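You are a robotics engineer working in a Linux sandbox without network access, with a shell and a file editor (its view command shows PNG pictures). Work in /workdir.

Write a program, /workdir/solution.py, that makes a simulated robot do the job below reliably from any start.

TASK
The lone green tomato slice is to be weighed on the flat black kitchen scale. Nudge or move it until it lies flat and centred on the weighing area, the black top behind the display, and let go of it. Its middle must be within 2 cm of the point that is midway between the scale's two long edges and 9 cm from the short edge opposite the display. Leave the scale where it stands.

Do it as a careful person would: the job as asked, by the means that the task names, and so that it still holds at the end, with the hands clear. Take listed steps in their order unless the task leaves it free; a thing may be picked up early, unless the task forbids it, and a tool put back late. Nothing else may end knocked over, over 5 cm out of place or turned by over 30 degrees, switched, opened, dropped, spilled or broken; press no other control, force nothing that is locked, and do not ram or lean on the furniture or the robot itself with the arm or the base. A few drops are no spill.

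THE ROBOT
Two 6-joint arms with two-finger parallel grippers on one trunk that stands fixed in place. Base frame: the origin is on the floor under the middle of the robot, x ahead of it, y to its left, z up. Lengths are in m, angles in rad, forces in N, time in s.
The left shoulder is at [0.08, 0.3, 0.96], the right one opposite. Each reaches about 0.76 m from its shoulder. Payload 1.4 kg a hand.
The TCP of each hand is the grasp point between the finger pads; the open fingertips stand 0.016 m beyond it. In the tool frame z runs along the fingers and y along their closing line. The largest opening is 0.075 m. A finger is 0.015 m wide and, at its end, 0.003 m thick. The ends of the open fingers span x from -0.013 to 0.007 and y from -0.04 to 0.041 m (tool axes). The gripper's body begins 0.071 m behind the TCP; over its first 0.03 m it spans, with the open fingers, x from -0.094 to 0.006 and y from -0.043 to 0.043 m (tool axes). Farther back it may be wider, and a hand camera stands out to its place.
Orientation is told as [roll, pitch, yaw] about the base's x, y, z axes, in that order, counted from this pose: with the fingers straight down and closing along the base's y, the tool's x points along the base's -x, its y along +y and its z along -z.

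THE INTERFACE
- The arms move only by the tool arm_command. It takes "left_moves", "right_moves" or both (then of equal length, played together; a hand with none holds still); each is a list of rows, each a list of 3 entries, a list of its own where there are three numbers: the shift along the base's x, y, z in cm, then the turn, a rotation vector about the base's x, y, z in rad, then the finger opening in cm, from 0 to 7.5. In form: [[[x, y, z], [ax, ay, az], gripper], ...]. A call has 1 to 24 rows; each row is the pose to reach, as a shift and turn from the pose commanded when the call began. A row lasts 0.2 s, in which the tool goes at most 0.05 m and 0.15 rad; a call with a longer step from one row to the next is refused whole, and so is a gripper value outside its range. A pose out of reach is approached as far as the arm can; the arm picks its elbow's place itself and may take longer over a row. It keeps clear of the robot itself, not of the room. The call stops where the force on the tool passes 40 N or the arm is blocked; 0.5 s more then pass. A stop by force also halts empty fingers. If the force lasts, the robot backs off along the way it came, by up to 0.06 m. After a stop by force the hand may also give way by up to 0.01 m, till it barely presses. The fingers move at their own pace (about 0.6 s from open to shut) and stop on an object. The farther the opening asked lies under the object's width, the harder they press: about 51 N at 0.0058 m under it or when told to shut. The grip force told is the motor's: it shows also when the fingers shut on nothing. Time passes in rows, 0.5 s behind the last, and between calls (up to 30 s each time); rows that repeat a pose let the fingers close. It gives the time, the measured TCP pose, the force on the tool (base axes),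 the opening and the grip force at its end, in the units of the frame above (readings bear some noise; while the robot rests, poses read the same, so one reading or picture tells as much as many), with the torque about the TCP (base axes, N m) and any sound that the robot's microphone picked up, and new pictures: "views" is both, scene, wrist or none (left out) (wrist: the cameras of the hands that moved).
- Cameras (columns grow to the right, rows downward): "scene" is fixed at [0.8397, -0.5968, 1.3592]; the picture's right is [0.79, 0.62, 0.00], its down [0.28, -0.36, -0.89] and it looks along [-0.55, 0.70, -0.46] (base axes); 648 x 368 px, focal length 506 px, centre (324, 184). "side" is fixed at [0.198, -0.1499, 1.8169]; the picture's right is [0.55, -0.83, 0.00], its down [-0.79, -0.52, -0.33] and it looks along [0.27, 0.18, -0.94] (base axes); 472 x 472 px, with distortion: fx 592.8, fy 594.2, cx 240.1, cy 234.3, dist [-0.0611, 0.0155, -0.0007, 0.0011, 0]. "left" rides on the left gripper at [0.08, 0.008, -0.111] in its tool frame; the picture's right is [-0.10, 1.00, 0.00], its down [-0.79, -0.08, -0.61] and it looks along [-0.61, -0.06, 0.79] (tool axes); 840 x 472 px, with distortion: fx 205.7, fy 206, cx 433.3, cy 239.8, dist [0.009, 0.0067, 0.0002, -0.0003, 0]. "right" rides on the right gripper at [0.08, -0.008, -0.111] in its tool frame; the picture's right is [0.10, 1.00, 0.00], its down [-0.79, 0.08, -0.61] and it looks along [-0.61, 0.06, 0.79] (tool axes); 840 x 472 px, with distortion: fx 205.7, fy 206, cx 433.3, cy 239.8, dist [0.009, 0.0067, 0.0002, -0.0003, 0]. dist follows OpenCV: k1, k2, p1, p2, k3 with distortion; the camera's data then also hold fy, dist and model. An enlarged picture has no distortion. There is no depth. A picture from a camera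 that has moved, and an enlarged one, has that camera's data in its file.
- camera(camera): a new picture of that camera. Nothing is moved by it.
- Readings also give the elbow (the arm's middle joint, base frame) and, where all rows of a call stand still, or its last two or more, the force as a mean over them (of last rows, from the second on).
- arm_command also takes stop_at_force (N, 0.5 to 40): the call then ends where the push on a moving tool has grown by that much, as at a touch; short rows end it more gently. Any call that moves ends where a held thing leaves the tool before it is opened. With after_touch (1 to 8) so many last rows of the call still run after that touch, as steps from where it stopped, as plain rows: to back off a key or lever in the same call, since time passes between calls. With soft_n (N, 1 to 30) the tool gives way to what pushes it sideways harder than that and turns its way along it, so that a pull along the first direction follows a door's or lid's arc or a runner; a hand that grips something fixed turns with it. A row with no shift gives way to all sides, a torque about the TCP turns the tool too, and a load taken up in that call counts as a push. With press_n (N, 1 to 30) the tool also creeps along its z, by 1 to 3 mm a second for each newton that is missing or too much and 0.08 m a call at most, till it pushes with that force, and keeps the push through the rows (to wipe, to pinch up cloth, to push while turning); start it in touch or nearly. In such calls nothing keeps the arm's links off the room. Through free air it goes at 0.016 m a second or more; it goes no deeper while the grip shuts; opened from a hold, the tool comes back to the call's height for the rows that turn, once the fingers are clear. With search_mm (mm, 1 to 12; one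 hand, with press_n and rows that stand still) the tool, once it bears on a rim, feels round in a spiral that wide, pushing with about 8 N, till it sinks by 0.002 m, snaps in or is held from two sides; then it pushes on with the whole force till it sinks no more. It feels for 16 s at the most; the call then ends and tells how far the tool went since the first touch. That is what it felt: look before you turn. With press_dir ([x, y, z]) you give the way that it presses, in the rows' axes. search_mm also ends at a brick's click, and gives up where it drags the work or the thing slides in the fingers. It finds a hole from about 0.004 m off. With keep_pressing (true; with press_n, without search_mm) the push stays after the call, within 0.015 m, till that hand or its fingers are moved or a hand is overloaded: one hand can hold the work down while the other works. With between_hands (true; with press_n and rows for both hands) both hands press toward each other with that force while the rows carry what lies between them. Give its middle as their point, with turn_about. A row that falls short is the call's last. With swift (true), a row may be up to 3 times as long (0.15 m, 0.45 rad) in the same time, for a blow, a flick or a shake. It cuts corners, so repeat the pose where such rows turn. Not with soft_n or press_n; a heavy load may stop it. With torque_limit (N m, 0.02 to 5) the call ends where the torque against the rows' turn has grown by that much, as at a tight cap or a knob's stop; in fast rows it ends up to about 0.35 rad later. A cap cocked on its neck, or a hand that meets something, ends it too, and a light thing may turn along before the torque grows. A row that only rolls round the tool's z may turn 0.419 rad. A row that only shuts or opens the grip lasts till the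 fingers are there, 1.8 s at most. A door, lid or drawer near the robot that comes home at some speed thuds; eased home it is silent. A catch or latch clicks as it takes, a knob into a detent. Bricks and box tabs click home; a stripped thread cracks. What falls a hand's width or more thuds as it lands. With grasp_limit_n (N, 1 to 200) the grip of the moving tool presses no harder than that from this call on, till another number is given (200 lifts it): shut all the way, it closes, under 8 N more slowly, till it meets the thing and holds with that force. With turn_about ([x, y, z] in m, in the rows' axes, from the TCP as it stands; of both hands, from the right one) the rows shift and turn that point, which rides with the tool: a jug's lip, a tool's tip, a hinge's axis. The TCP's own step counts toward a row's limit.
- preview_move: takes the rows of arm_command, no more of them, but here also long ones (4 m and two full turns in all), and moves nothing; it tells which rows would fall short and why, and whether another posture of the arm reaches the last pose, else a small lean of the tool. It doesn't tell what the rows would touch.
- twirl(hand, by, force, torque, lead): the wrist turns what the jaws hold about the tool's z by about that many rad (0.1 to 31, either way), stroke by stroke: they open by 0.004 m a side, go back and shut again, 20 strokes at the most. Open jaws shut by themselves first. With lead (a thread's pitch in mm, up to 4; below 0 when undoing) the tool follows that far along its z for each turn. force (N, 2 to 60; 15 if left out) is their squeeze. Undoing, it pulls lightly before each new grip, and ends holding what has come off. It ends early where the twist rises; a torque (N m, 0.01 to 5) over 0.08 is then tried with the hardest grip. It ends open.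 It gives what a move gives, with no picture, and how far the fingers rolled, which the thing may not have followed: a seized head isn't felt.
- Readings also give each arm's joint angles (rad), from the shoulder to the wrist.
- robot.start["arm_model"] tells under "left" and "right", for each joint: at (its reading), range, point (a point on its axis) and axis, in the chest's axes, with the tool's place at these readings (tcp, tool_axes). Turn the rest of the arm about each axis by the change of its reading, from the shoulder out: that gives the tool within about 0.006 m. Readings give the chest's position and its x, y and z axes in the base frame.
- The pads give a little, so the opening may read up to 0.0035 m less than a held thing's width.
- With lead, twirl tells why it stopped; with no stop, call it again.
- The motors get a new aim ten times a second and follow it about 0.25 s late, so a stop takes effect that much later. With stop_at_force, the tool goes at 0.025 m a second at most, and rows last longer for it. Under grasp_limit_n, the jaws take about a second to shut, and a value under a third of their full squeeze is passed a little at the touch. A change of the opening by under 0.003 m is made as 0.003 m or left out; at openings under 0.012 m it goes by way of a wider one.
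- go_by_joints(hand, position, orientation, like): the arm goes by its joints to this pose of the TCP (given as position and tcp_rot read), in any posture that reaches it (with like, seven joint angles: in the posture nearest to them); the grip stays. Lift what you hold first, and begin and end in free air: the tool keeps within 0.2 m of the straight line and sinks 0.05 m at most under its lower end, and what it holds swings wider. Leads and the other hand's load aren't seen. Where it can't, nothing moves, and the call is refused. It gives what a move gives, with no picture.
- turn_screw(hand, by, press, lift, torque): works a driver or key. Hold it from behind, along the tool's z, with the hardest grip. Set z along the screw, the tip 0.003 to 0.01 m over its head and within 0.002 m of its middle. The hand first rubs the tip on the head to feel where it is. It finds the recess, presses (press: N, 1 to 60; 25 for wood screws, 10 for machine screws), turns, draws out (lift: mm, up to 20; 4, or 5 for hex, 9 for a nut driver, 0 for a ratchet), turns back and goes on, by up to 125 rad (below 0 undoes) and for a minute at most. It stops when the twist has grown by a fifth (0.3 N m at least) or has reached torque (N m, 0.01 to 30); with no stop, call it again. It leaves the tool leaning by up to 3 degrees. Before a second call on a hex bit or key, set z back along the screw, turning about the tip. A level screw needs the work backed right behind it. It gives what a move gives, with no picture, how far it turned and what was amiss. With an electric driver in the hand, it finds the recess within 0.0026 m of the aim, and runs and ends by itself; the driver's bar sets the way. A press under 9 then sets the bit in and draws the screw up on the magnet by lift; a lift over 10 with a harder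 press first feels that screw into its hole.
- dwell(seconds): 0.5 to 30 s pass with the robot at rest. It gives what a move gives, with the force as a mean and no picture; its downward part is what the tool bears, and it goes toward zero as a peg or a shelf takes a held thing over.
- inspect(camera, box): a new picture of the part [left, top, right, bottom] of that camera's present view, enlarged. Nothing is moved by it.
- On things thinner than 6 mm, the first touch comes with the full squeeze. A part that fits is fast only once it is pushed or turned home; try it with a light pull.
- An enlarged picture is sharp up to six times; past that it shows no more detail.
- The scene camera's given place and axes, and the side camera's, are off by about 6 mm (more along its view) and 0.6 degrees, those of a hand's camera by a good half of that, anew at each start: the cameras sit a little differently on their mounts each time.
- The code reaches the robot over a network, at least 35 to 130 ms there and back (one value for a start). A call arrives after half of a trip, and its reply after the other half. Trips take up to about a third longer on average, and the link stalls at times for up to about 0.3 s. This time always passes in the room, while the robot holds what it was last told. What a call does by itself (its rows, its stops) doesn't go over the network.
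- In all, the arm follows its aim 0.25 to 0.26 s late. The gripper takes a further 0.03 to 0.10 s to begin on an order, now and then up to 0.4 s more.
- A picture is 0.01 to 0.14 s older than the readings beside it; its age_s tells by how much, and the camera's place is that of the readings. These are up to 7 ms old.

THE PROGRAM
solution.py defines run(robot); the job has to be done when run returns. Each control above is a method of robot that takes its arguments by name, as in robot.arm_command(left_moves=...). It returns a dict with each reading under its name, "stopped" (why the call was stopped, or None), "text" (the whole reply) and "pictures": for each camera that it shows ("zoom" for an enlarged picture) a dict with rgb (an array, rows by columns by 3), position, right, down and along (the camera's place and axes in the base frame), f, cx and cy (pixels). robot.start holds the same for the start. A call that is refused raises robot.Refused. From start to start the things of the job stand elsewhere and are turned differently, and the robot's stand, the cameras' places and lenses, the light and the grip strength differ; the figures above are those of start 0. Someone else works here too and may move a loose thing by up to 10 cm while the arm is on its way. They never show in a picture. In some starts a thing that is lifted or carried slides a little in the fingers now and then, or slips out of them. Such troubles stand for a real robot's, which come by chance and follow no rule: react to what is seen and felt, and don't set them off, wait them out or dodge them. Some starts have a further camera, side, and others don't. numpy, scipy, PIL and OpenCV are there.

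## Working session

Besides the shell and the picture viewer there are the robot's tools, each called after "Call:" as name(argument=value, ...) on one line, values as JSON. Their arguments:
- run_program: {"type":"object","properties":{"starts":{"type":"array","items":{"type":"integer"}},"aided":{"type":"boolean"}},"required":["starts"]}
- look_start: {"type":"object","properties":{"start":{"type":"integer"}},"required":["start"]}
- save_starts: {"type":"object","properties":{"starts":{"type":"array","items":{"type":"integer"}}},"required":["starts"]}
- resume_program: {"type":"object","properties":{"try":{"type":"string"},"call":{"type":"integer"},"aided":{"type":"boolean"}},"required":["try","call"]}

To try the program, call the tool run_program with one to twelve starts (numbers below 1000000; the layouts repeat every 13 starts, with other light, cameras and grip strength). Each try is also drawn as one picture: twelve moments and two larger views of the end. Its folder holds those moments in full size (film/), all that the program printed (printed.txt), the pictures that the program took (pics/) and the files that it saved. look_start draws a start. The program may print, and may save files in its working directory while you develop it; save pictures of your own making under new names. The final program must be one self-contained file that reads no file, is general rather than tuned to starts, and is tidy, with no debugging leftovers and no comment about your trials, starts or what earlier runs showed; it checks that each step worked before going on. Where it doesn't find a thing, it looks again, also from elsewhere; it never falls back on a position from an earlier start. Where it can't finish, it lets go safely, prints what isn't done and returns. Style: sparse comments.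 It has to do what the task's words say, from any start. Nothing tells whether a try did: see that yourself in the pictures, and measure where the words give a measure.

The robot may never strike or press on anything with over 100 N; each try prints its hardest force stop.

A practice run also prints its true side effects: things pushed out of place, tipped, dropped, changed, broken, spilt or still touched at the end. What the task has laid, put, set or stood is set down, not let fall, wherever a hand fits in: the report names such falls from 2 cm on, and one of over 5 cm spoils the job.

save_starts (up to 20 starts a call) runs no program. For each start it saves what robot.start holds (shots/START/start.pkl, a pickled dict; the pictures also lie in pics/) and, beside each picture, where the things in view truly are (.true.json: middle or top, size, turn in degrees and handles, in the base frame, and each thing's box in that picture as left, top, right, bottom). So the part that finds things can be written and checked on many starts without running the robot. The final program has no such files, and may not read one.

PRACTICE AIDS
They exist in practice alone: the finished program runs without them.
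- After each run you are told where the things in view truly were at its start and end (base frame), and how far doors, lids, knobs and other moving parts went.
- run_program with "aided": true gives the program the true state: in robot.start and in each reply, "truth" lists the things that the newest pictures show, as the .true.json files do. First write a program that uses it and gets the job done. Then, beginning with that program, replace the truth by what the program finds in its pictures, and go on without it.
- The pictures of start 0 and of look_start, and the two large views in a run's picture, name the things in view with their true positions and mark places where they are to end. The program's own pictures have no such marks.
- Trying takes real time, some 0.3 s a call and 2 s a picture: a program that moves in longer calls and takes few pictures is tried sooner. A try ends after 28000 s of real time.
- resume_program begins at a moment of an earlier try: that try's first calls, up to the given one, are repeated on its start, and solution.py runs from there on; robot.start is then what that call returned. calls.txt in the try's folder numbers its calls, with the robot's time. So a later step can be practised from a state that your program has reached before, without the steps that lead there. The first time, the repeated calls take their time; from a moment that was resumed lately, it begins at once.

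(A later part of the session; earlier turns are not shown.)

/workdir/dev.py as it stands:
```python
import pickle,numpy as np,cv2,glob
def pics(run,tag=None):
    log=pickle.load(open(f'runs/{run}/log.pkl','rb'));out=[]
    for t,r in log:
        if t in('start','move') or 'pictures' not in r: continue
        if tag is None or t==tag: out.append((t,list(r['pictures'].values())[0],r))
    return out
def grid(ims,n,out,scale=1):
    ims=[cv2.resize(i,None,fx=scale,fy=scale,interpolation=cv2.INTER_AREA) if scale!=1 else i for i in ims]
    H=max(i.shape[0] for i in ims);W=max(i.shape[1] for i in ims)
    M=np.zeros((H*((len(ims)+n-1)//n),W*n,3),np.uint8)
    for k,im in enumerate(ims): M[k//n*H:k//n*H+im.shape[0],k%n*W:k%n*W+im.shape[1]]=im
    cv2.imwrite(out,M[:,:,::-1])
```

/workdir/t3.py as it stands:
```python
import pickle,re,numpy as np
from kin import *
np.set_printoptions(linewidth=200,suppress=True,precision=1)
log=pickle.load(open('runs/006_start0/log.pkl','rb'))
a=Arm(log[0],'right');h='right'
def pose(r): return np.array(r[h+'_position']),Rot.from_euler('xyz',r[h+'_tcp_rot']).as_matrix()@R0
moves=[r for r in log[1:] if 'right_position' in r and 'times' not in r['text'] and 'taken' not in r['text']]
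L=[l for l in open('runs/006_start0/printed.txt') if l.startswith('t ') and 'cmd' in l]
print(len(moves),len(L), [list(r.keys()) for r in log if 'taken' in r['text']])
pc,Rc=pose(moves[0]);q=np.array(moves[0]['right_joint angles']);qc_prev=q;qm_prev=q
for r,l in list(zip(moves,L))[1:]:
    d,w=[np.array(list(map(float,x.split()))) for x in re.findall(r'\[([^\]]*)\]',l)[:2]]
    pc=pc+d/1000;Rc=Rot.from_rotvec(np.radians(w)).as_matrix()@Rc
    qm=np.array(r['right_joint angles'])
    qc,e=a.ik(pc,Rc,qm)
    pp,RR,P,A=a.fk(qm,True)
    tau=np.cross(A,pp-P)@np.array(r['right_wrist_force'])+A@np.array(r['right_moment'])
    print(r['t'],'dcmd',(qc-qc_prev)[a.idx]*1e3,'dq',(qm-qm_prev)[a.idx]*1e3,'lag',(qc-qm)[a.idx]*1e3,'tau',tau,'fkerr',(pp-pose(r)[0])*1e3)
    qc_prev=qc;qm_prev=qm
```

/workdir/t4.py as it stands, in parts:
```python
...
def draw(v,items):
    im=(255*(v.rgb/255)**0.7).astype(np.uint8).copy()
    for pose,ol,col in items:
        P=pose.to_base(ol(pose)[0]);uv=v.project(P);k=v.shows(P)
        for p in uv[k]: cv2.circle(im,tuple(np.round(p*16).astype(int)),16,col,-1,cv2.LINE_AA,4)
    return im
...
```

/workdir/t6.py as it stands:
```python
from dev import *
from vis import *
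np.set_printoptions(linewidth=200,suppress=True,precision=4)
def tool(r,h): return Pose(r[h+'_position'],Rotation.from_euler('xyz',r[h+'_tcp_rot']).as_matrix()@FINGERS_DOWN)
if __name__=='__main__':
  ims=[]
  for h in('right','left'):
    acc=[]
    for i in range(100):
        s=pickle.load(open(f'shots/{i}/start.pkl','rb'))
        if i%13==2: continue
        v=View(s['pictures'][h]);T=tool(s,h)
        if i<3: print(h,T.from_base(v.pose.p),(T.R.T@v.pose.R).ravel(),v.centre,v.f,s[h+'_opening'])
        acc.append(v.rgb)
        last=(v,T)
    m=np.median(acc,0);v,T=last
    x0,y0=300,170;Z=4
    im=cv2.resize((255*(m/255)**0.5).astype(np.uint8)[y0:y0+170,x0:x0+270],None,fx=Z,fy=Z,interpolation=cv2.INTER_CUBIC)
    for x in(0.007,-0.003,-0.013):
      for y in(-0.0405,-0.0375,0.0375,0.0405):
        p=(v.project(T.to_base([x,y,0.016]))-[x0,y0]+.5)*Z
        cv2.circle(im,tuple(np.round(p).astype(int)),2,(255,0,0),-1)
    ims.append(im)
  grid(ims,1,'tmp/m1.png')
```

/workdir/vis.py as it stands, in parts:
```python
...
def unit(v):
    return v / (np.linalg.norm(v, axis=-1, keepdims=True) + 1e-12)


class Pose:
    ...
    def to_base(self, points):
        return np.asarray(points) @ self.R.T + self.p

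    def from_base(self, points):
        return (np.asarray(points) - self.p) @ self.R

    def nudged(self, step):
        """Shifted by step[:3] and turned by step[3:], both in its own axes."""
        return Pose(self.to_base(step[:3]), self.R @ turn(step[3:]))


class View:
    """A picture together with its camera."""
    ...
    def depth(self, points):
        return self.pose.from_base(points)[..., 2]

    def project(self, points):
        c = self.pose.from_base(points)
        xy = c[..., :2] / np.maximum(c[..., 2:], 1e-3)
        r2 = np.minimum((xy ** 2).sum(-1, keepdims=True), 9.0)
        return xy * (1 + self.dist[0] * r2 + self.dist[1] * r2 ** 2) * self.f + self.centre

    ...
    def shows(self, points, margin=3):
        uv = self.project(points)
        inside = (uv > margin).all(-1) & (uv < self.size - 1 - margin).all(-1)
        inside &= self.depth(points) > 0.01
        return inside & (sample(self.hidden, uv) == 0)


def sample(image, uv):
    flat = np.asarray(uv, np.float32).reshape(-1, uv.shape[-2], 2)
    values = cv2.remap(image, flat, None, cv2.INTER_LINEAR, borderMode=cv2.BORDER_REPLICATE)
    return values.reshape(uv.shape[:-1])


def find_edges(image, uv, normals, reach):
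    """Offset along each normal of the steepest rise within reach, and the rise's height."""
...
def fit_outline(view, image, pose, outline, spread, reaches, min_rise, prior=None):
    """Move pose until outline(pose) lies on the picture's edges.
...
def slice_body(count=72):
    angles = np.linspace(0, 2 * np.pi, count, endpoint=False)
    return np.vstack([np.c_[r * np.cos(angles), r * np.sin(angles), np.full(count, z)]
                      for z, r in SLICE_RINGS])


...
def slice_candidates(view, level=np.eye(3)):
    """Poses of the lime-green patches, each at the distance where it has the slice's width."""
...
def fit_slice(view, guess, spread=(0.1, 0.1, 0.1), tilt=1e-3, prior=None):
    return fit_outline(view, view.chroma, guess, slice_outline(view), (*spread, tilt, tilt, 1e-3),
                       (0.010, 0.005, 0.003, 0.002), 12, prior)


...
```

View /workdir/tmp/m1.png

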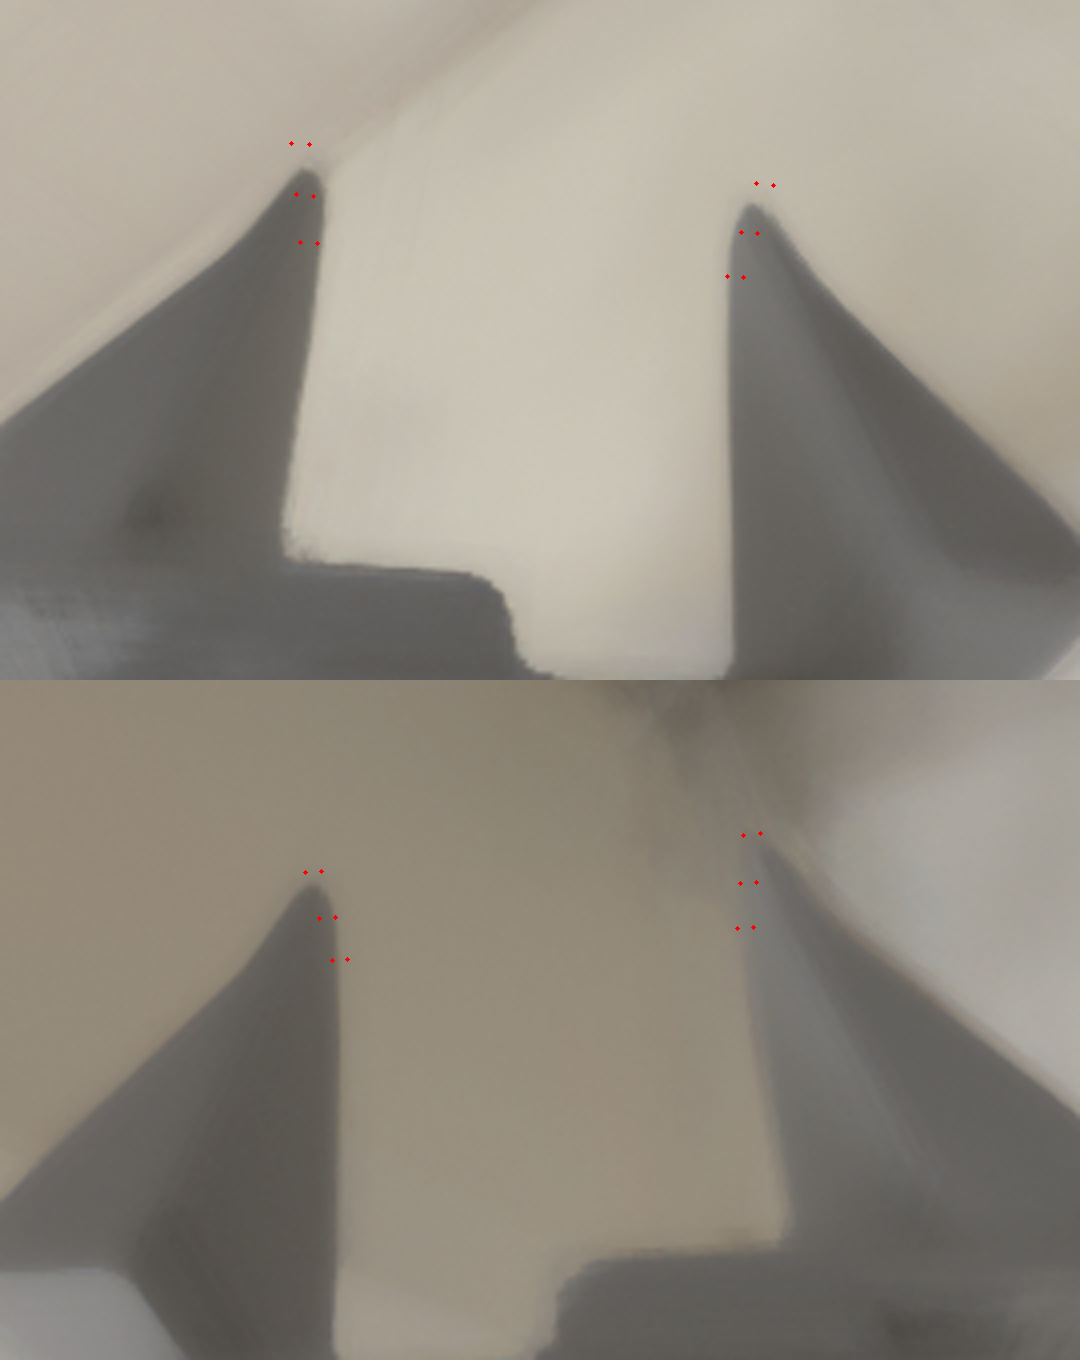

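View /workdir/tmp/m2.png

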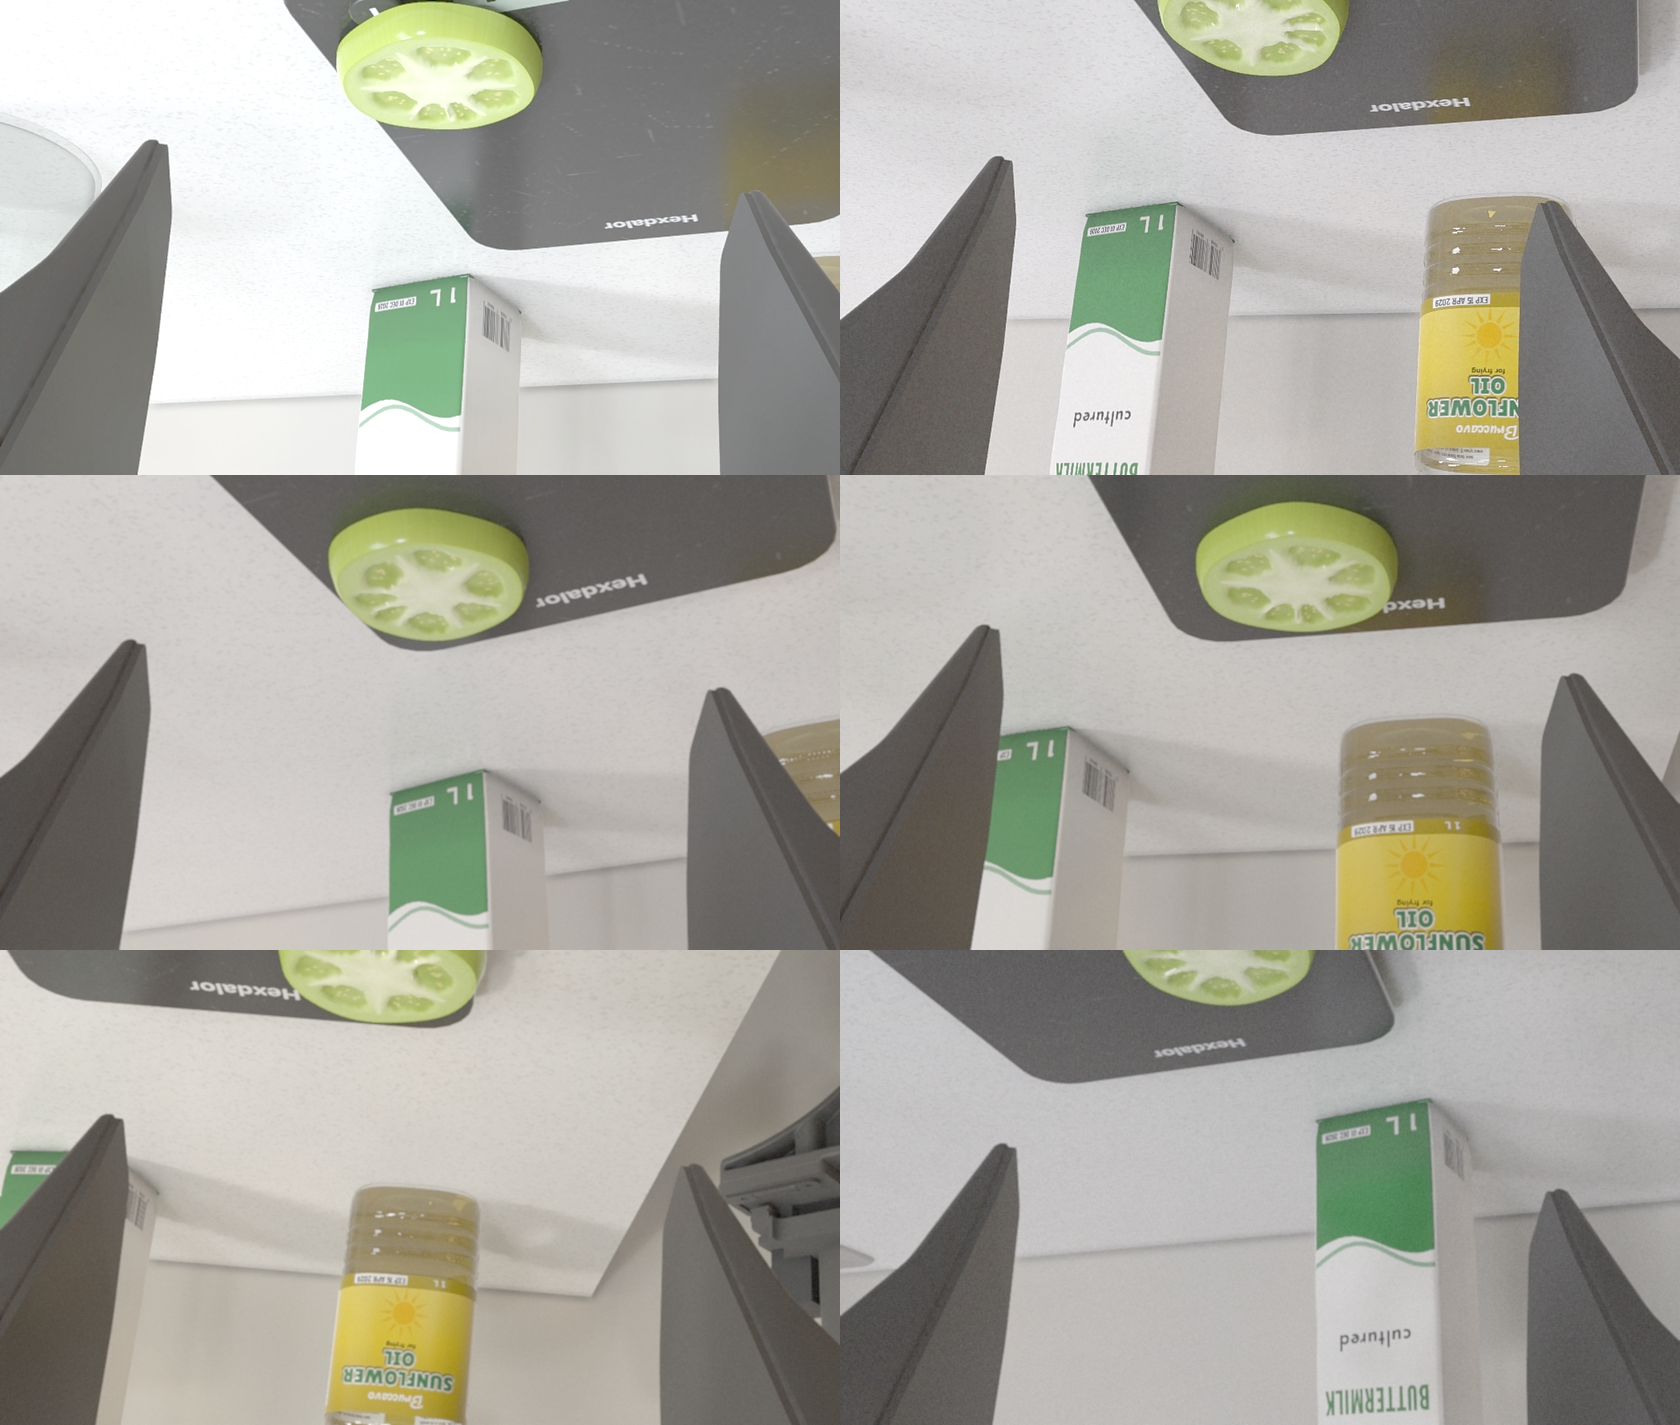

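```bash
cd /workdir && cat >> vis.py <<'E'


# Silhouette of one fingertip in the tool frame, y counted outward from its pad.
FINGER_EDGE = np.array([[-0.030, 0.0, -0.020], [-0.007, 0.0, 0.016], [0.004, 0.0, 0.016],
                        [0.004, 0.003, 0.016], [0.004, 0.012, -0.008]])


def finger_edges(opening):
    return [(FINGER_EDGE + [0, opening / 2, 0]) * [1, side, 1] for side in (-1, 1)]


def finger_outline(view, tool, opening):
    points, beside = [], []
    for edge in finger_edges(opening):
        for a, b in zip(edge, edge[1:]):
            count = max(1, int(np.linalg.norm(b - a) / 0.0015))
            for t in (np.arange(count) + 0.5) / count:
                points.append(a + t * (b - a))
                across = np.cross(b - a, tool.from_base(view.pose.p) - a)
                beside.append([unit(b - a), unit(across) * -np.sign(a[1])])
    return lambda pose: (np.array(points), 1e-4 * np.array(beside))
E
cat > t7.py <<'E'
from t6 import *
from t4 import draw
import vis
from scipy.optimize import least_squares
data=[];ims=[]
for i in [0,1,3,4,5,6,7,9,10,11,12]:
    t,p,r=pics(f'007_start{i}','fingers')[0]
    v=View(p);T=tool(r['state'],'right');data.append([v,T,T,r['state']['right_opening']])
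def setm(th):
    vis.FINGER_EDGE=np.array([[th[0],th[1],-0.020],[th[2],th[3],0.016],[th[4],th[5],0.016],[th[4],th[6],0.016],[th[7],th[8],-0.008]])
th=th0=np.array([-0.03,0,-0.007,0,0.004,0,0.003,0.004,0.012])
for it in range(4):
    setm(th);obs=[]
    for d in data:
        v,T,P,op=d
        ol=finger_outline(v,T,op)
        P,sh,n=fit_outline(v,v.grey,P,ol,(.004,.004,.004,.004,.004,.004),(0.008,0.005,0.003,0.002),12,T);d[2]=P
        pts,bes=ol(P);W=P.to_base(pts); uv=v.project(W)
        al=unit(v.project(P.to_base(pts+bes[:,0]))-uv); nr=al[:,::-1]*[1,-1]
        nr*=np.sign((nr*(v.project(P.to_base(pts+bes[:,1]))-uv)).sum(1,keepdims=True))
        pix=v.depth(W)/v.f[0]
        off,rise=find_edges(v.grey,uv,nr,np.clip(0.003/pix,2,60))
        k=v.shows(W)&(rise>20)
        # barycentric
        V=np.vstack(finger_edges(op));B=[]
        for f in (0,5):
            for a in range(f,f+4):
                c=max(1,int(np.linalg.norm(V[a+1]-V[a])/0.0015))
                for t in (np.arange(c)+.5)/c:
                    b=np.zeros(10);b[a]=1-t;b[a+1]=t;B.append(b)
        obs.append((np.array(B),uv+off[:,None]*nr,nr,k,pix))
        if it==3: print(T.from_base(P.p)*1e3,sh,n); ims.append(draw(v,[(P,ol,(255,0,0))]))
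    def res(x):
        setm(x[:9]);out=[]
        for j,(d,o) in enumerate(zip(data,obs)):
            v,T,P,op=d;B,e,nr,k,pix=o
            P=T.nudged(x[9+6*j:15+6*j])
            out.append((((v.project(P.to_base(B@np.vstack(finger_edges(op))))-e)*nr).sum(1)*pix)[k]*1e3)
            out.append(x[9+6*j:15+6*j]/0.004*0.3)
        out.append((x[:9]-th0)/np.array([.05,.0003,.05,.0003,.05,.001,.002,.005,.05]))
        return np.concatenate(out)
    x0=np.r_[th,np.concatenate([np.r_[d[1].from_base(d[2].p),0,0,0] for d in data])]
    r=least_squares(res,x0,loss='soft_l1',f_scale=0.3,x_scale=0.001,max_nfev=15)
    th=r.x[:9];print(np.round(th*1e3,2),np.median(np.abs(r.fun)),r.x[9:].reshape(-1,6).mean(0)*1e3,r.x[9:].reshape(-1,6).std(0)*1e3)
grid(ims[:6],2,'tmp/m1.png')
E
python t7.py
```

```text
[-36.61   0.08  -8.39  -0.02   4.14  -0.26   2.32   4.88   5.18] 0.07424757335539127 [ 0.62 -0.24 -0.58 -0.41 -0.18 -1.4 ] [2.79 2.19 2.78 2.84 1.99 1.36]
[-36.76   0.08  -7.53  -0.09   3.89   0.15   2.69   4.87   6.28] 0.06694240603508267 [ 0.62 -0.22 -0.08 -0.48  0.04 -0.71] [2.72 2.2  2.87 1.44 0.9  1.56]
[-36.71   0.07  -7.69  -0.04   4.12  -0.04   2.66   4.79   6.41] 0.04791834241132176 [ 0.58 -0.22 -0.11 -0.47  0.02 -0.64] [2.73 2.2  2.84 1.39 0.88 1.47]
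[ 1.71 -3.07  1.12] 0.9555555555555556 86
[ 6.04  1.03 -4.03] 0.875 77
[-2.61  0.8   5.18] 0.8666666666666667 78
[ 0.94 -1.19 -2.83] 0.9883720930232558 85
[ 2.92  0.03 -2.19] 0.9213483146067416 82
[ 1.5  -4.58 -2.68] 0.896551724137931 78
[-4.25  1.18  0.47] 1.0 83
[-1.24 -0.61  0.06] 0.9651162790697675 83
[1.12 2.91 1.28] 0.9662921348314607 86
[ 1.07 -1.32  1.41] 0.9101123595505618 81
[-0.91  2.65  0.49] 0.875 77
[-36.77   0.07  -7.77  -0.04   4.16  -0.07   2.67   4.76   6.46] 0.04738611169213994 [ 0.55 -0.22 -0.19 -0.53  0.02 -0.62] [2.73 2.2  2.85 1.44 0.83 1.42]
```

View /workdir/tmp/m1.png

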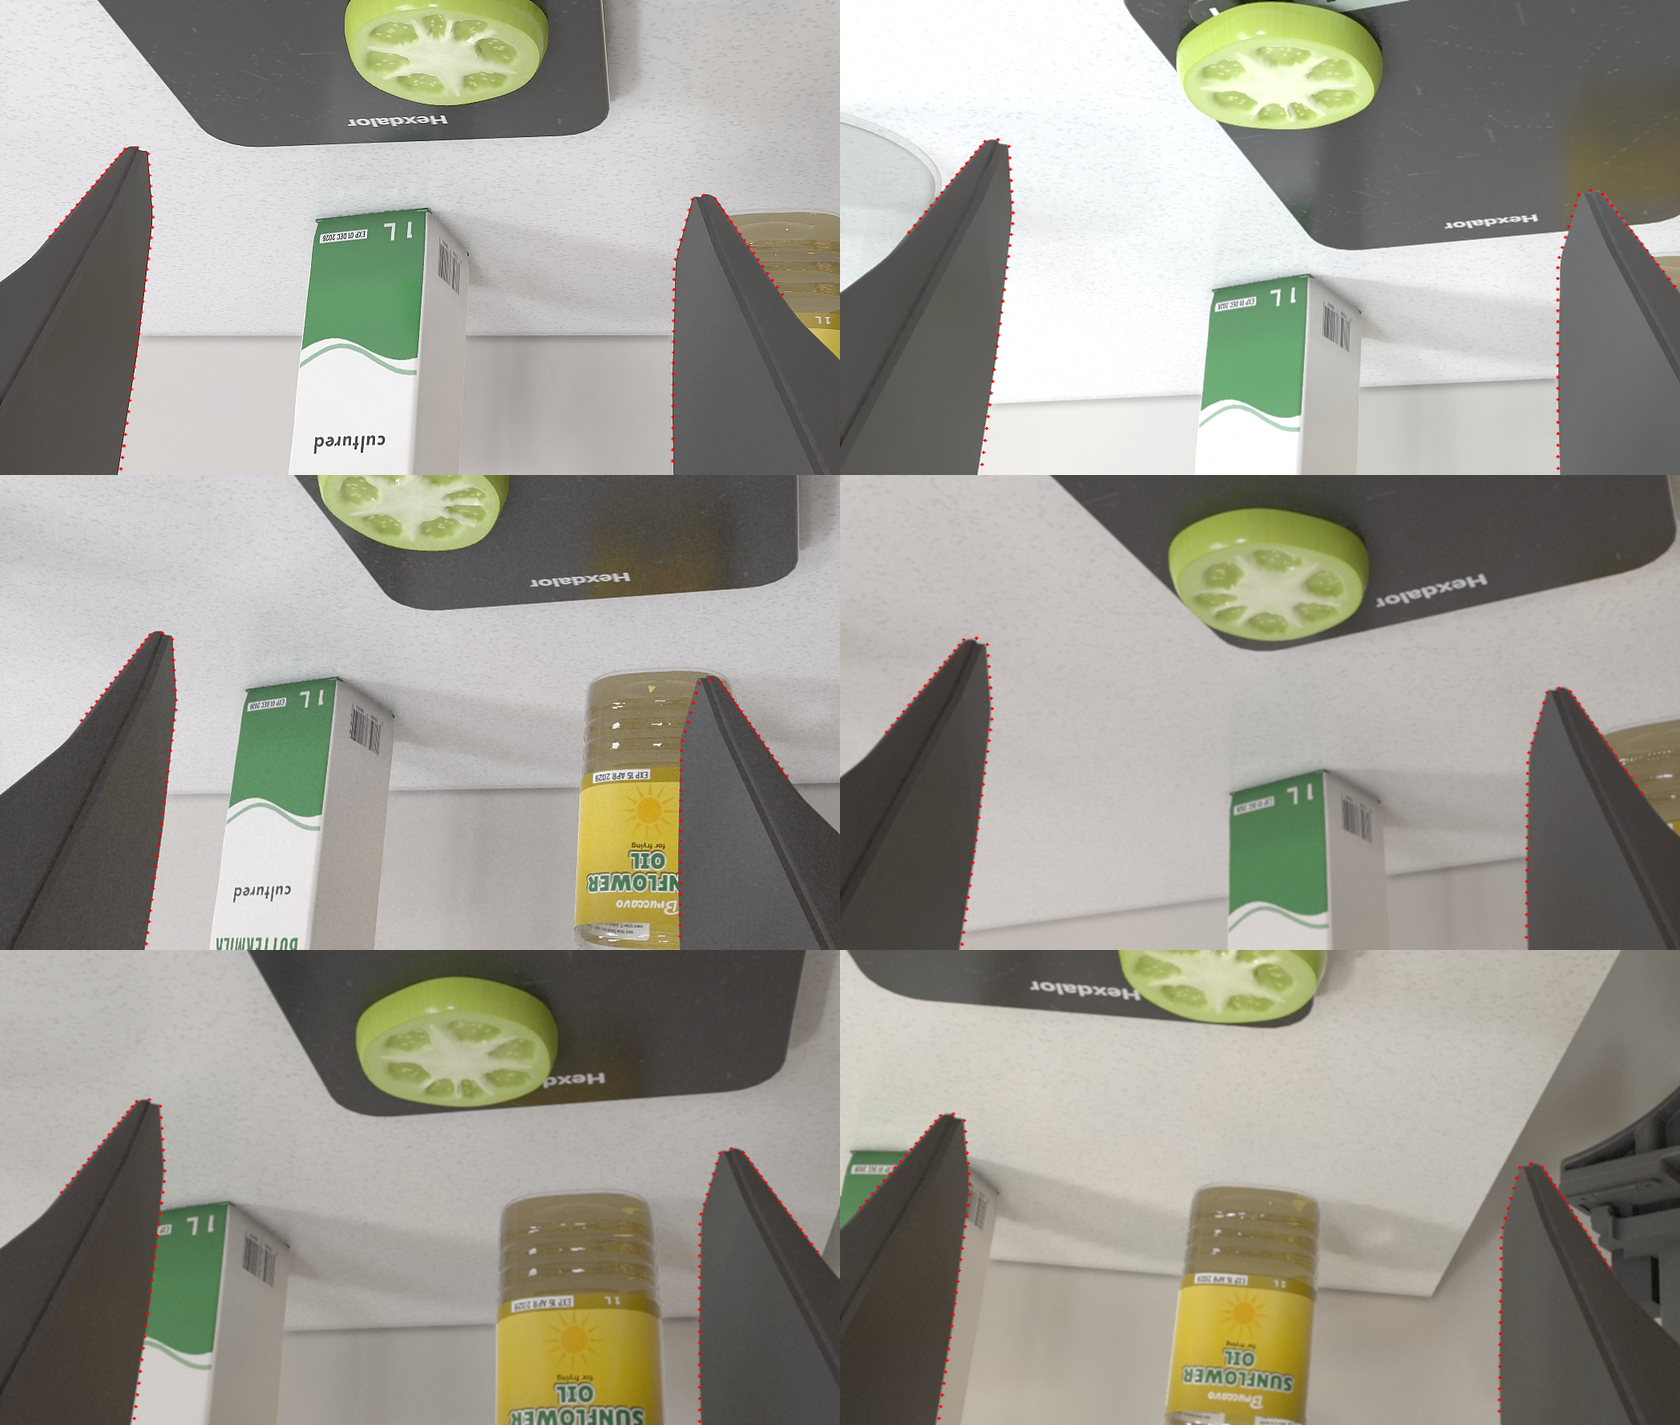

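```bash
cd /workdir && python t3.py 2>&1 | sed 's/fkerr.*//' | cut -c1-220; python - <<'E'
import pickle
s=pickle.load(open('/workdir/shots/0/start.pkl','rb'))
import numpy as np
np.set_printoptions(precision=3,suppress=True)
for k,v in s['arm_model']['right'].items(): print(k,np.array(v) if not isinstance(v,str) else v)
print(s.keys())
E
```

```text
42 42 [['stopped', 'text', 'taken', 'truth', 'pictures']]
5.0 dcmd [ 539.   265.9 -609.7 -175.5   -8.3    3.3] dq [ 534.  261. -607. -184.  -16.    8.] lag [ 5.   4.9 -2.7  8.5  7.7 -4.7] tau [-0.3 -1.6 -2.2 -2.   0.1 -0. ] 
6.2 dcmd [   4.3  -10.5  153.4 -396.2    8.9   -5.7] dq [   7.    0.  145. -384.   16.   -8.] lag [ 2.4 -5.6  5.7 -3.7  0.6 -2.4] tau [-0.3 -0.5 -0.7 -0.5  0.1  0. ] 
7.2 dcmd [ -1.3 108.3 -28.  -91.1  -7.7   3.4] dq [ -2.  98. -21. -85.  -6.  -2.] lag [ 3.1  4.7 -1.3 -9.9 -1.1  3. ] tau [-0.3  2.6  4.2  3.9  0.1  0. ] 
8.1 dcmd [-0.5  7.7 -4.7 -8.7 -3.8  5.5] dq [  0.  14. -21.  -4.  -1.   3.] lag [  2.6  -1.6  15.1 -14.6  -3.8   5.5] tau [-0.3  2.3  3.8  3.6  0.1 -0.1] 
8.9 dcmd [ 0.2 -6.9 19.5 -5.8 -1.3  1.6] dq [  2.   2.  28. -21.   1.   0.] lag [  0.7 -10.6   6.5   0.6  -6.2   7.1] tau [-0.  -1.1 -1.5 -1.2  0.  -0. ] 
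9.7 dcmd [  -1.1  -61.1  204.3 -146.3   -2.4    0.6] dq [  -2.  -47.  200. -137.    0.    0.] lag [  1.6 -24.7  10.8  -8.7  -8.5   7.7] tau [ 0.  -1.7 -3.7 -3.3  0.   0. ] 
10.6 dcmd [ -0.1 -12.6   3.  -10.2  -1.9   1.8] dq [ -2. -14.   0.  -6. -12.   0.] lag [  3.5 -23.3  13.8 -12.9   1.6   9.5] tau [ 0.1 -0.7 -1.4 -1.2  0.   0. ] 
11.4 dcmd [ 1.4  3.5 -0.7 -0.8 10.9  0.9] dq [ 0.  0. -1.  0.  4.  4.] lag [  4.9 -19.8  14.1 -13.6   8.4   6.4] tau [ 0.1  1.3  1.9  1.5 -0.  -0. ] 
12.2 dcmd [  0.6 -14.1 111.4 -94.7   3.6  -2.8] dq [   2.  -11.  118. -104.    1.    0.] lag [  3.6 -23.    7.5  -4.3  11.    3.7] tau [ 0.4 -1.3 -3.3 -2.8 -0.1  0. ] 
13.1 dcmd [ -1.4  -1.4 -12.5  13.3   3.2  -0.3] dq [  0.  -1. -14.  17.   6.   0.] lag [  2.2 -23.3   9.   -8.    8.2   3.4] tau [-0.3  1.5  1.6  0.9  0.1 -0. ] 
13.9 dcmd [-1.4  0.6  0.1 -4.  -5.  -2. ] dq [ 0.  0. -3. -5.  0. -2.] lag [  0.8 -22.7  12.1  -7.    3.3   3.4] tau [ 0.5 -0.4 -1.5 -1.4 -0.2  0.1] 
15.0 dcmd [ 3.9  0.  -0.1  0.   2.8  2.7] dq [2. 0. 0. 0. 1. 0.] lag [  2.7 -22.7  12.1  -6.9   5.1   6.2] tau [-0.   0.9  0.6  0.2 -0.   0. ] 
15.8 dcmd [ 3.9  0.1 -0.1  0.1  2.8  2.7] dq [2. 0. 0. 0. 0. 0.] lag [  4.6 -22.6  11.9  -6.9   7.9   8.9] tau [-0.7  0.4  0.4  0.2  0.2 -0. ] 
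16.6 dcmd [ 4.   0.1 -0.2  0.1  2.9  2.7] dq [3. 0. 0. 0. 4. 2.] lag [  5.6 -22.5  11.7  -6.7   6.7   9.6] tau [ 0.3  0.9  0.4 -0.  -0.1  0. ] 
17.5 dcmd [ 4.   0.2 -0.4  0.2  2.9  2.7] dq [5. 0. 0. 0. 5. 0.] lag [  4.6 -22.3  11.3  -6.5   4.6  12.3] tau [-0.4 -0.5 -1.5 -1.3  0.1 -0.1] 
18.3 dcmd [-3.9 -0.2  0.3 -0.2 -2.8 -2.7] dq [-1.  0.  0.  0. -2.  0.] lag [  1.6 -22.4  11.6  -6.7   3.8   9.6] tau [-0.   0.8  0.5  0.2 -0.  -0. ] 
19.1 dcmd [-3.9  0.  -0.  -0.  -2.8 -2.7] dq [-2. -2. -2.  0.  0.  0.] lag [ -0.3 -20.4  13.6  -6.7   1.    6.9] tau [ 0.5 -0.2 -1.8 -1.9 -0.2  0.1] 
19.9 dcmd [-4.  -0.2  0.3 -0.1 -2.8 -2.7] dq [-4.  2.  0.  0. -1.  0.] lag [ -0.3 -22.6  13.9  -6.9  -0.8   4.1] tau [ 0.2  0.2 -0.3 -0.5 -0.1  0. ] 
20.8 dcmd [-3.9 -0.1  0.3 -0.2 -2.8 -2.7] dq [-1. -2.  4. -4.  0. -2.] lag [ -3.2 -20.7  10.2  -3.1  -3.7   3.4] tau [ 0.6 -0.7 -1.9 -1.7 -0.2  0. ] 
21.6 dcmd [ -0.   10.5 -17.8   7.1  -0.   -0. ] dq [0. 0. 0. 2. 0. 0.] lag [ -3.2 -10.2  -7.6   2.   -3.7   3.3] tau [ 0.1  1.4  1.3  0.7 -0.   0. ] 
22.4 dcmd [ -0.   11.3 -19.2   7.9   0.    0. ] dq [  0.   0. -23.   5.   0.   0.] lag [-3.2  1.1 -3.8  4.9 -3.7  3.4] tau [-0.4  0.9  1.4  1.   0.1 -0. ] 
23.2 dcmd [ -0.   11.1 -19.1   7.9  -0.    0. ] dq [  0.   5. -19.   7.   0.   0.] lag [-3.2  7.2 -3.9  5.8 -3.7  3.4] tau [ 0.6  1.4  3.   2.6 -0.2  0.1] 
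24.1 dcmd [ -0.   11.4 -19.7   8.2  -0.    0. ] dq [  0.  10. -20.   7.   0.   0.] lag [-3.2  8.7 -3.6  7.  -3.7  3.4] tau [ 0.7  1.6  2.7  2.1 -0.2  0.1] 
24.9 dcmd [  0.  -11.1  19.   -7.6   0.    0. ] dq [0. 0. 0. 0. 0. 0.] lag [-3.2 -2.5 15.4 -0.6 -3.7  3.4] tau [ 0.4  0.1  0.7  0.8 -0.1  0.1] 
25.7 dcmd [  0.  -11.   18.8  -7.7   0.   -0. ] dq [ 0.  0. 11.  0.  0.  0.] lag [ -3.2 -13.5  23.2  -8.3  -3.7   3.4] tau [ 0.4 -1.1 -1.6 -1.2 -0.1  0.1] 
26.5 dcmd [  0.  -11.2  19.1  -7.9   0.   -0. ] dq [ 0. -1. 21. -5.  0.  2.] lag [ -3.2 -23.7  21.3 -11.2  -3.6   1.4] tau [ 0.1 -0.9 -2.5 -2.3 -0.   0. ] 
27.4 dcmd [  0.  -11.   18.6  -7.5  -0.   -0. ] dq [ 0. -5. 16. -3.  0. -2.] lag [ -3.2 -29.6  23.9 -15.7  -3.7   3.3] tau [-0.6 -1.2 -2.4 -2.   0.2  0. ] 
28.2 dcmd [-0.   0.7 -9.1  8.3 -0.  -0. ] dq [0. 0. 0. 0. 0. 0.] lag [ -3.2 -28.9  14.8  -7.4  -3.7   3.3] tau [ 0.  -0.1 -0.9 -0.9  0.   0. ] 
29.0 dcmd [-0.   0.9 -9.3  8.4  0.   0. ] dq [ 0. -2.  0.  0.  0.  0.] lag [ -3.2 -26.1   5.5   0.9  -3.7   3.4] tau [ 0.2  1.1  0.8  0.2 -0.   0.1] 
29.8 dcmd [-0.   1.2 -9.9  8.8 -0.  -0. ] dq [ 0.  0. -7.  8.  0.  0.] lag [ -3.2 -24.9   2.5   1.7  -3.7   3.3] tau [0.  1.  0.7 0.2 0.  0.1] 
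30.7 dcmd [  0.    1.6 -10.7   9.1   0.    0. ] dq [  0.   0. -13.   9.   0.   0.] lag [ -3.2 -23.3   4.9   1.8  -3.7   3.4] tau [ 0.3  0.9  0.7  0.3 -0.1  0.1] 
31.5 dcmd [ -0.    1.7 -10.9   9.3   0.    0. ] dq [  0.   0. -14.  12.   0.   0.] lag [ -3.2 -21.6   7.9  -1.   -3.7   3.4] tau [-0.2  1.5  0.8  0.1  0.1  0. ] 
32.4 dcmd [ -0.    1.6 -10.8   9.1   0.    0. ] dq [ 0. -2. -8.  7.  0.  0.] lag [ -3.2 -18.    5.1   1.1  -3.7   3.4] tau [ 0.2  1.2  0.2 -0.4 -0.1  0. ] 
33.2 dcmd [ 0.  -1.3 10.2 -8.7 -0.  -0. ] dq [0. 2. 0. 0. 0. 0.] lag [ -3.2 -21.3  15.3  -7.6  -3.7   3.4] tau [-0.4 -0.1 -1.2 -1.2  0.1  0. ] 
34.0 dcmd [-0.  -1.2 10.  -8.7 -0.   0. ] dq [-2.  0.  0. -2.  0.  0.] lag [ -1.2 -22.5  25.4 -14.2  -3.7   3.4] tau [-0.1 -0.1 -0.9 -1.   0.1  0. ] 
34.8 dcmd [ 0.  -1.6 10.7 -9.2  0.  -0. ] dq [  2.  -2.  19. -13.   0.   0.] lag [ -3.2 -22.1  17.1 -10.5  -3.7   3.4] tau [-0.3 -0.9 -2.  -1.7  0.1  0. ] 
35.6 dcmd [ 0.  -1.   9.7 -8.5  0.   0. ] dq [ 0.  0.  0. -2.  0.  0.] lag [ -3.2 -23.2  26.7 -17.   -3.7   3.4] tau [ 0.2 -0.7 -1.4 -1.2 -0.1  0.1] 
36.5 dcmd [ 0.  -1.3 10.2 -8.9 -0.  -0. ] dq [  0.   2.  12. -11.   0.   0.] lag [ -3.2 -26.4  24.9 -14.9  -3.7   3.4] tau [ 0.1 -0.9 -1.9 -1.6 -0.   0. ] 
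37.3 dcmd [-0.  -1.   9.7 -8.7 -0.   0. ] dq [-2.  0.  9. -8.  0.  0.] lag [ -1.2 -27.5  25.7 -15.6  -3.7   3.4] tau [ 0.2 -0.9 -2.  -1.7 -0.   0.1] 
39.2 dcmd [  -3.3 -414.9  277.7  143.5   -9.    -0.3] dq [  -2. -430.  300.  113.   -6.    2.] lag [ -2.5 -12.4   3.3  15.   -6.7   1. ] tau [-0.4 -0.4 -1.9 -1.8  0.1 -0. ] 
40.6 dcmd [-0.3  5.2  0.6 17.6 -2.6 -0.3] dq [ -2.   0.   2.  24. -10.  -4.] lag [-0.8 -7.3  1.9  8.6  0.8  4.7] tau [ 0.1 -0.8 -1.3 -0.9 -0.   0. ] 
at [-0.006  0.466  0.     1.629  1.043  1.579 -0.005]
range [[-2.583  3.019]
 [-1.536  2.059]
 [ 0.     0.   ]
 [ 0.035  3.054]
 [-1.536  1.536]
 [ 0.035  3.107]
 [-2.059  2.059]]
point [[ 0.06  -0.3   -0.041]
 [ 0.08  -0.3    0.   ]
 [ 0.08  -0.3    0.   ]
 [ 0.199 -0.301  0.236]
 [ 0.441 -0.302  0.165]
 [ 0.481 -0.302  0.091]
 [ 0.441 -0.302  0.056]]
axis [[ 0.     0.     1.   ]
 [ 0.005  1.     0.   ]
 [ 0.     0.     0.   ]
 [ 0.005  1.     0.   ]
 [ 0.005  1.     0.   ]
 [-1.     0.005 -0.004]
 [ 0.004 -0.008 -1.   ]]
slides [False False False False False False False]
tcp [ 0.398 -0.303 -0.075]
tool_axes [[-1.     0.    -0.004]
 [ 0.     1.    -0.008]
 [ 0.004 -0.008 -1.   ]]
dict_keys(['stopped', 'text', 't', 'left_position', 'left_tcp_rot', 'left_wrist_force', 'left_moment', 'left_opening', 'left_gripper_force', 'left_joint angles', 'left_elbow', 'right_position', 'right_tcp_rot', 'right_wrist_force', 'right_moment', 'right_opening', 'right_gripper_force', 'right_joint angles', 'right_elbow', 'chest position', 'chest axes', 'pictures', 'arm_model'])
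```

```bash
cd /workdir && cat > t8.py <<'E'
from dev import *
from vis import *
import json,time
np.set_printoptions(linewidth=200,suppress=True,precision=3)
for cam in('scene','side'):
  errs=[]
  for i in range(100):
    s=pickle.load(open(f'shots/{i}/start.pkl','rb'))
    T={t['name']:t for c in('scene','side') for t in json.load(open(f'shots/{i}/pics/000_{c}.true.json'))['things']}
    sl=np.array(T['green tomato slice']['centre'])
    v=View(s['pictures'][cam]);out=[];got=False
    for c in slice_candidates(v):
        p,sh,n=fit_slice(v,c)
        true=np.linalg.norm(v.project(p.p)-v.project(sl))<20
        ring=p.to_base(slice_body(24)[24:48]*1.25)
        inner=p.to_base(np.vstack([slice_body(24)*k for k in(.3,.6,.85)]))
        fill=sample(v.lime.astype(np.float32),v.project(inner)).mean()
        if true and not got:
            got=True;errs.append(np.r_[np.linalg.norm(p.p-sl),sh,fill,n])
            if errs[-1][0]>0.05 or sh<0.7: print(cam,i,'true',p.p-sl,sh,n,fill)
        elif sh>0.45 and 0.1<p.p[0]<0.95 and abs(p.p[1])<0.9 and 0.5<p.p[2]<1.3: print(cam,i,'false',p.p,round(sh,2),n,round(fill,2))
    if not got: print(cam,i,'missed',v.project(sl))
  errs=np.array(errs);print(cam,len(errs),np.percentile(errs,[0,5,50,95,100],axis=0))
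E
time python t8.py
```

```text
scene 5 false [0.644 0.437 0.903] 0.49 37 0.27
scene 27 false [0.468 0.561 0.786] 0.51 39 0.26
scene 40 false [0.735 0.762 0.9  ] 0.5 38 0.36
scene 41 false [0.707 0.059 1.06 ] 0.63 48 0.19
scene 57 false [0.896 0.348 0.957] 0.5 38 0.22
scene 67 true [-0.068 -0.265 -0.072] 0.6578947368421053 50 0.78845215
scene 78 false [0.645 0.319 0.981] 0.5 38 0.12
scene 80 false [ 0.545 -0.446  1.027] 0.51 39 0.03
scene 92 false [0.534 0.526 0.824] 0.49 37 0.24
scene 96 false [0.627 0.085 1.032] 0.68 52 0.03
scene 97 false [0.86  0.129 1.149] 0.5 38 0.08
scene 100 [[ 0.003  0.658  0.555 50.   ]
 [ 0.006  0.908  0.671 69.   ]
 [ 0.014  1.     0.814 76.   ]
 [ 0.035  1.     0.891 76.   ]
 [ 0.283  1.     0.995 76.   ]]
side 0 false [0.685 0.315 0.834] 0.53 40 0.21
side 5 false [0.654 0.146 1.088] 0.7 30 0.08
side 10 false [0.883 0.082 1.01 ] 0.85 28 0.01
side 14 false [0.922 0.192 0.556] 0.46 35 0.25
side 34 false [0.694 0.333 0.802] 0.51 39 0.21
side 39 false [0.583 0.21  1.087] 0.51 39 0.15
side 45 false [0.888 0.3   0.73 ] 0.5 38 0.27
side 49 false [0.622 0.162 1.1  ] 0.49 37 0.13
side 51 false [0.679 0.31  0.843] 0.46 35 0.22
side 66 false [0.946 0.196 0.516] 0.46 35 0.24
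side 69 false [0.631 0.116 1.071] 0.66 35 0.11
side 77 false [0.597 0.203 1.091] 0.58 21 0.08
side 83 false [0.657 0.141 1.096] 0.53 28 0.03
side 84 false [0.647 0.204 1.093] 0.68 34 0.11
side 89 false [0.649 0.148 1.075] 0.63 24 0.13
side 100 [[ 0.002  0.882  0.604 67.   ]
 [ 0.004  0.958  0.697 72.   ]
 [ 0.01   1.     0.752 76.   ]
 [ 0.02   1.     0.796 76.   ]
 [ 0.024  1.     0.828 76.   ]]
real	0m5.797s
user	0m5.366s
sys	0m0.653s
```

```bash
cd /workdir && python - <<'E'
from dev import *
from vis import *
import json
ims=[]
s=pickle.load(open('shots/67/start.pkl','rb'));v=View(s['pictures']['scene'])
ims=[v.rgb.astype(np.uint8),np.dstack([v.lime*255]*3).astype(np.uint8)]
grid(ims,2,'tmp/m1.png')
# colour stats of true slices
H=[]
for cam in('scene','side'):
  for i in range(100):
    s=pickle.load(open(f'shots/{i}/start.pkl','rb'))
    T={t['name']:t for c in('scene','side') for t in json.load(open(f'shots/{i}/pics/000_{c}.true.json'))['things']}
    sl=np.array(T['green tomato slice']['centre']);v=View(s['pictures'][cam])
    c=min(slice_candidates(v),key=lambda p:np.linalg.norm(v.project(p.p)-v.project(sl)))
    p,_,_=fit_slice(v,c)
    px=sample(v.rgb,v.project(p.to_base(slice_body(24)*0.85))[None][0][None][0].reshape(1,-1,2)[0][None][0]) if 0 else np.stack([sample(np.ascontiguousarray(v.rgb[...,k]),v.project(p.to_base(slice_body(24)*0.85))) for k in range(3)],-1)
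    H.append(np.median(cv2.cvtColor(px[None],cv2.COLOR_RGB2HSV)[0],0))
print(np.percentile(H,[0,2,50,98,100],axis=0))
E
```

```text
[[ 62.24255753   0.35050204  65.43945312]
 [ 64.42356667   0.3881607  124.93208008]
 [ 71.72745132   0.48894626 159.58105469]
 [ 81.44800262   0.55529035 203.30185547]
 [ 83.57338715   0.57642746 213.43212891]]
```

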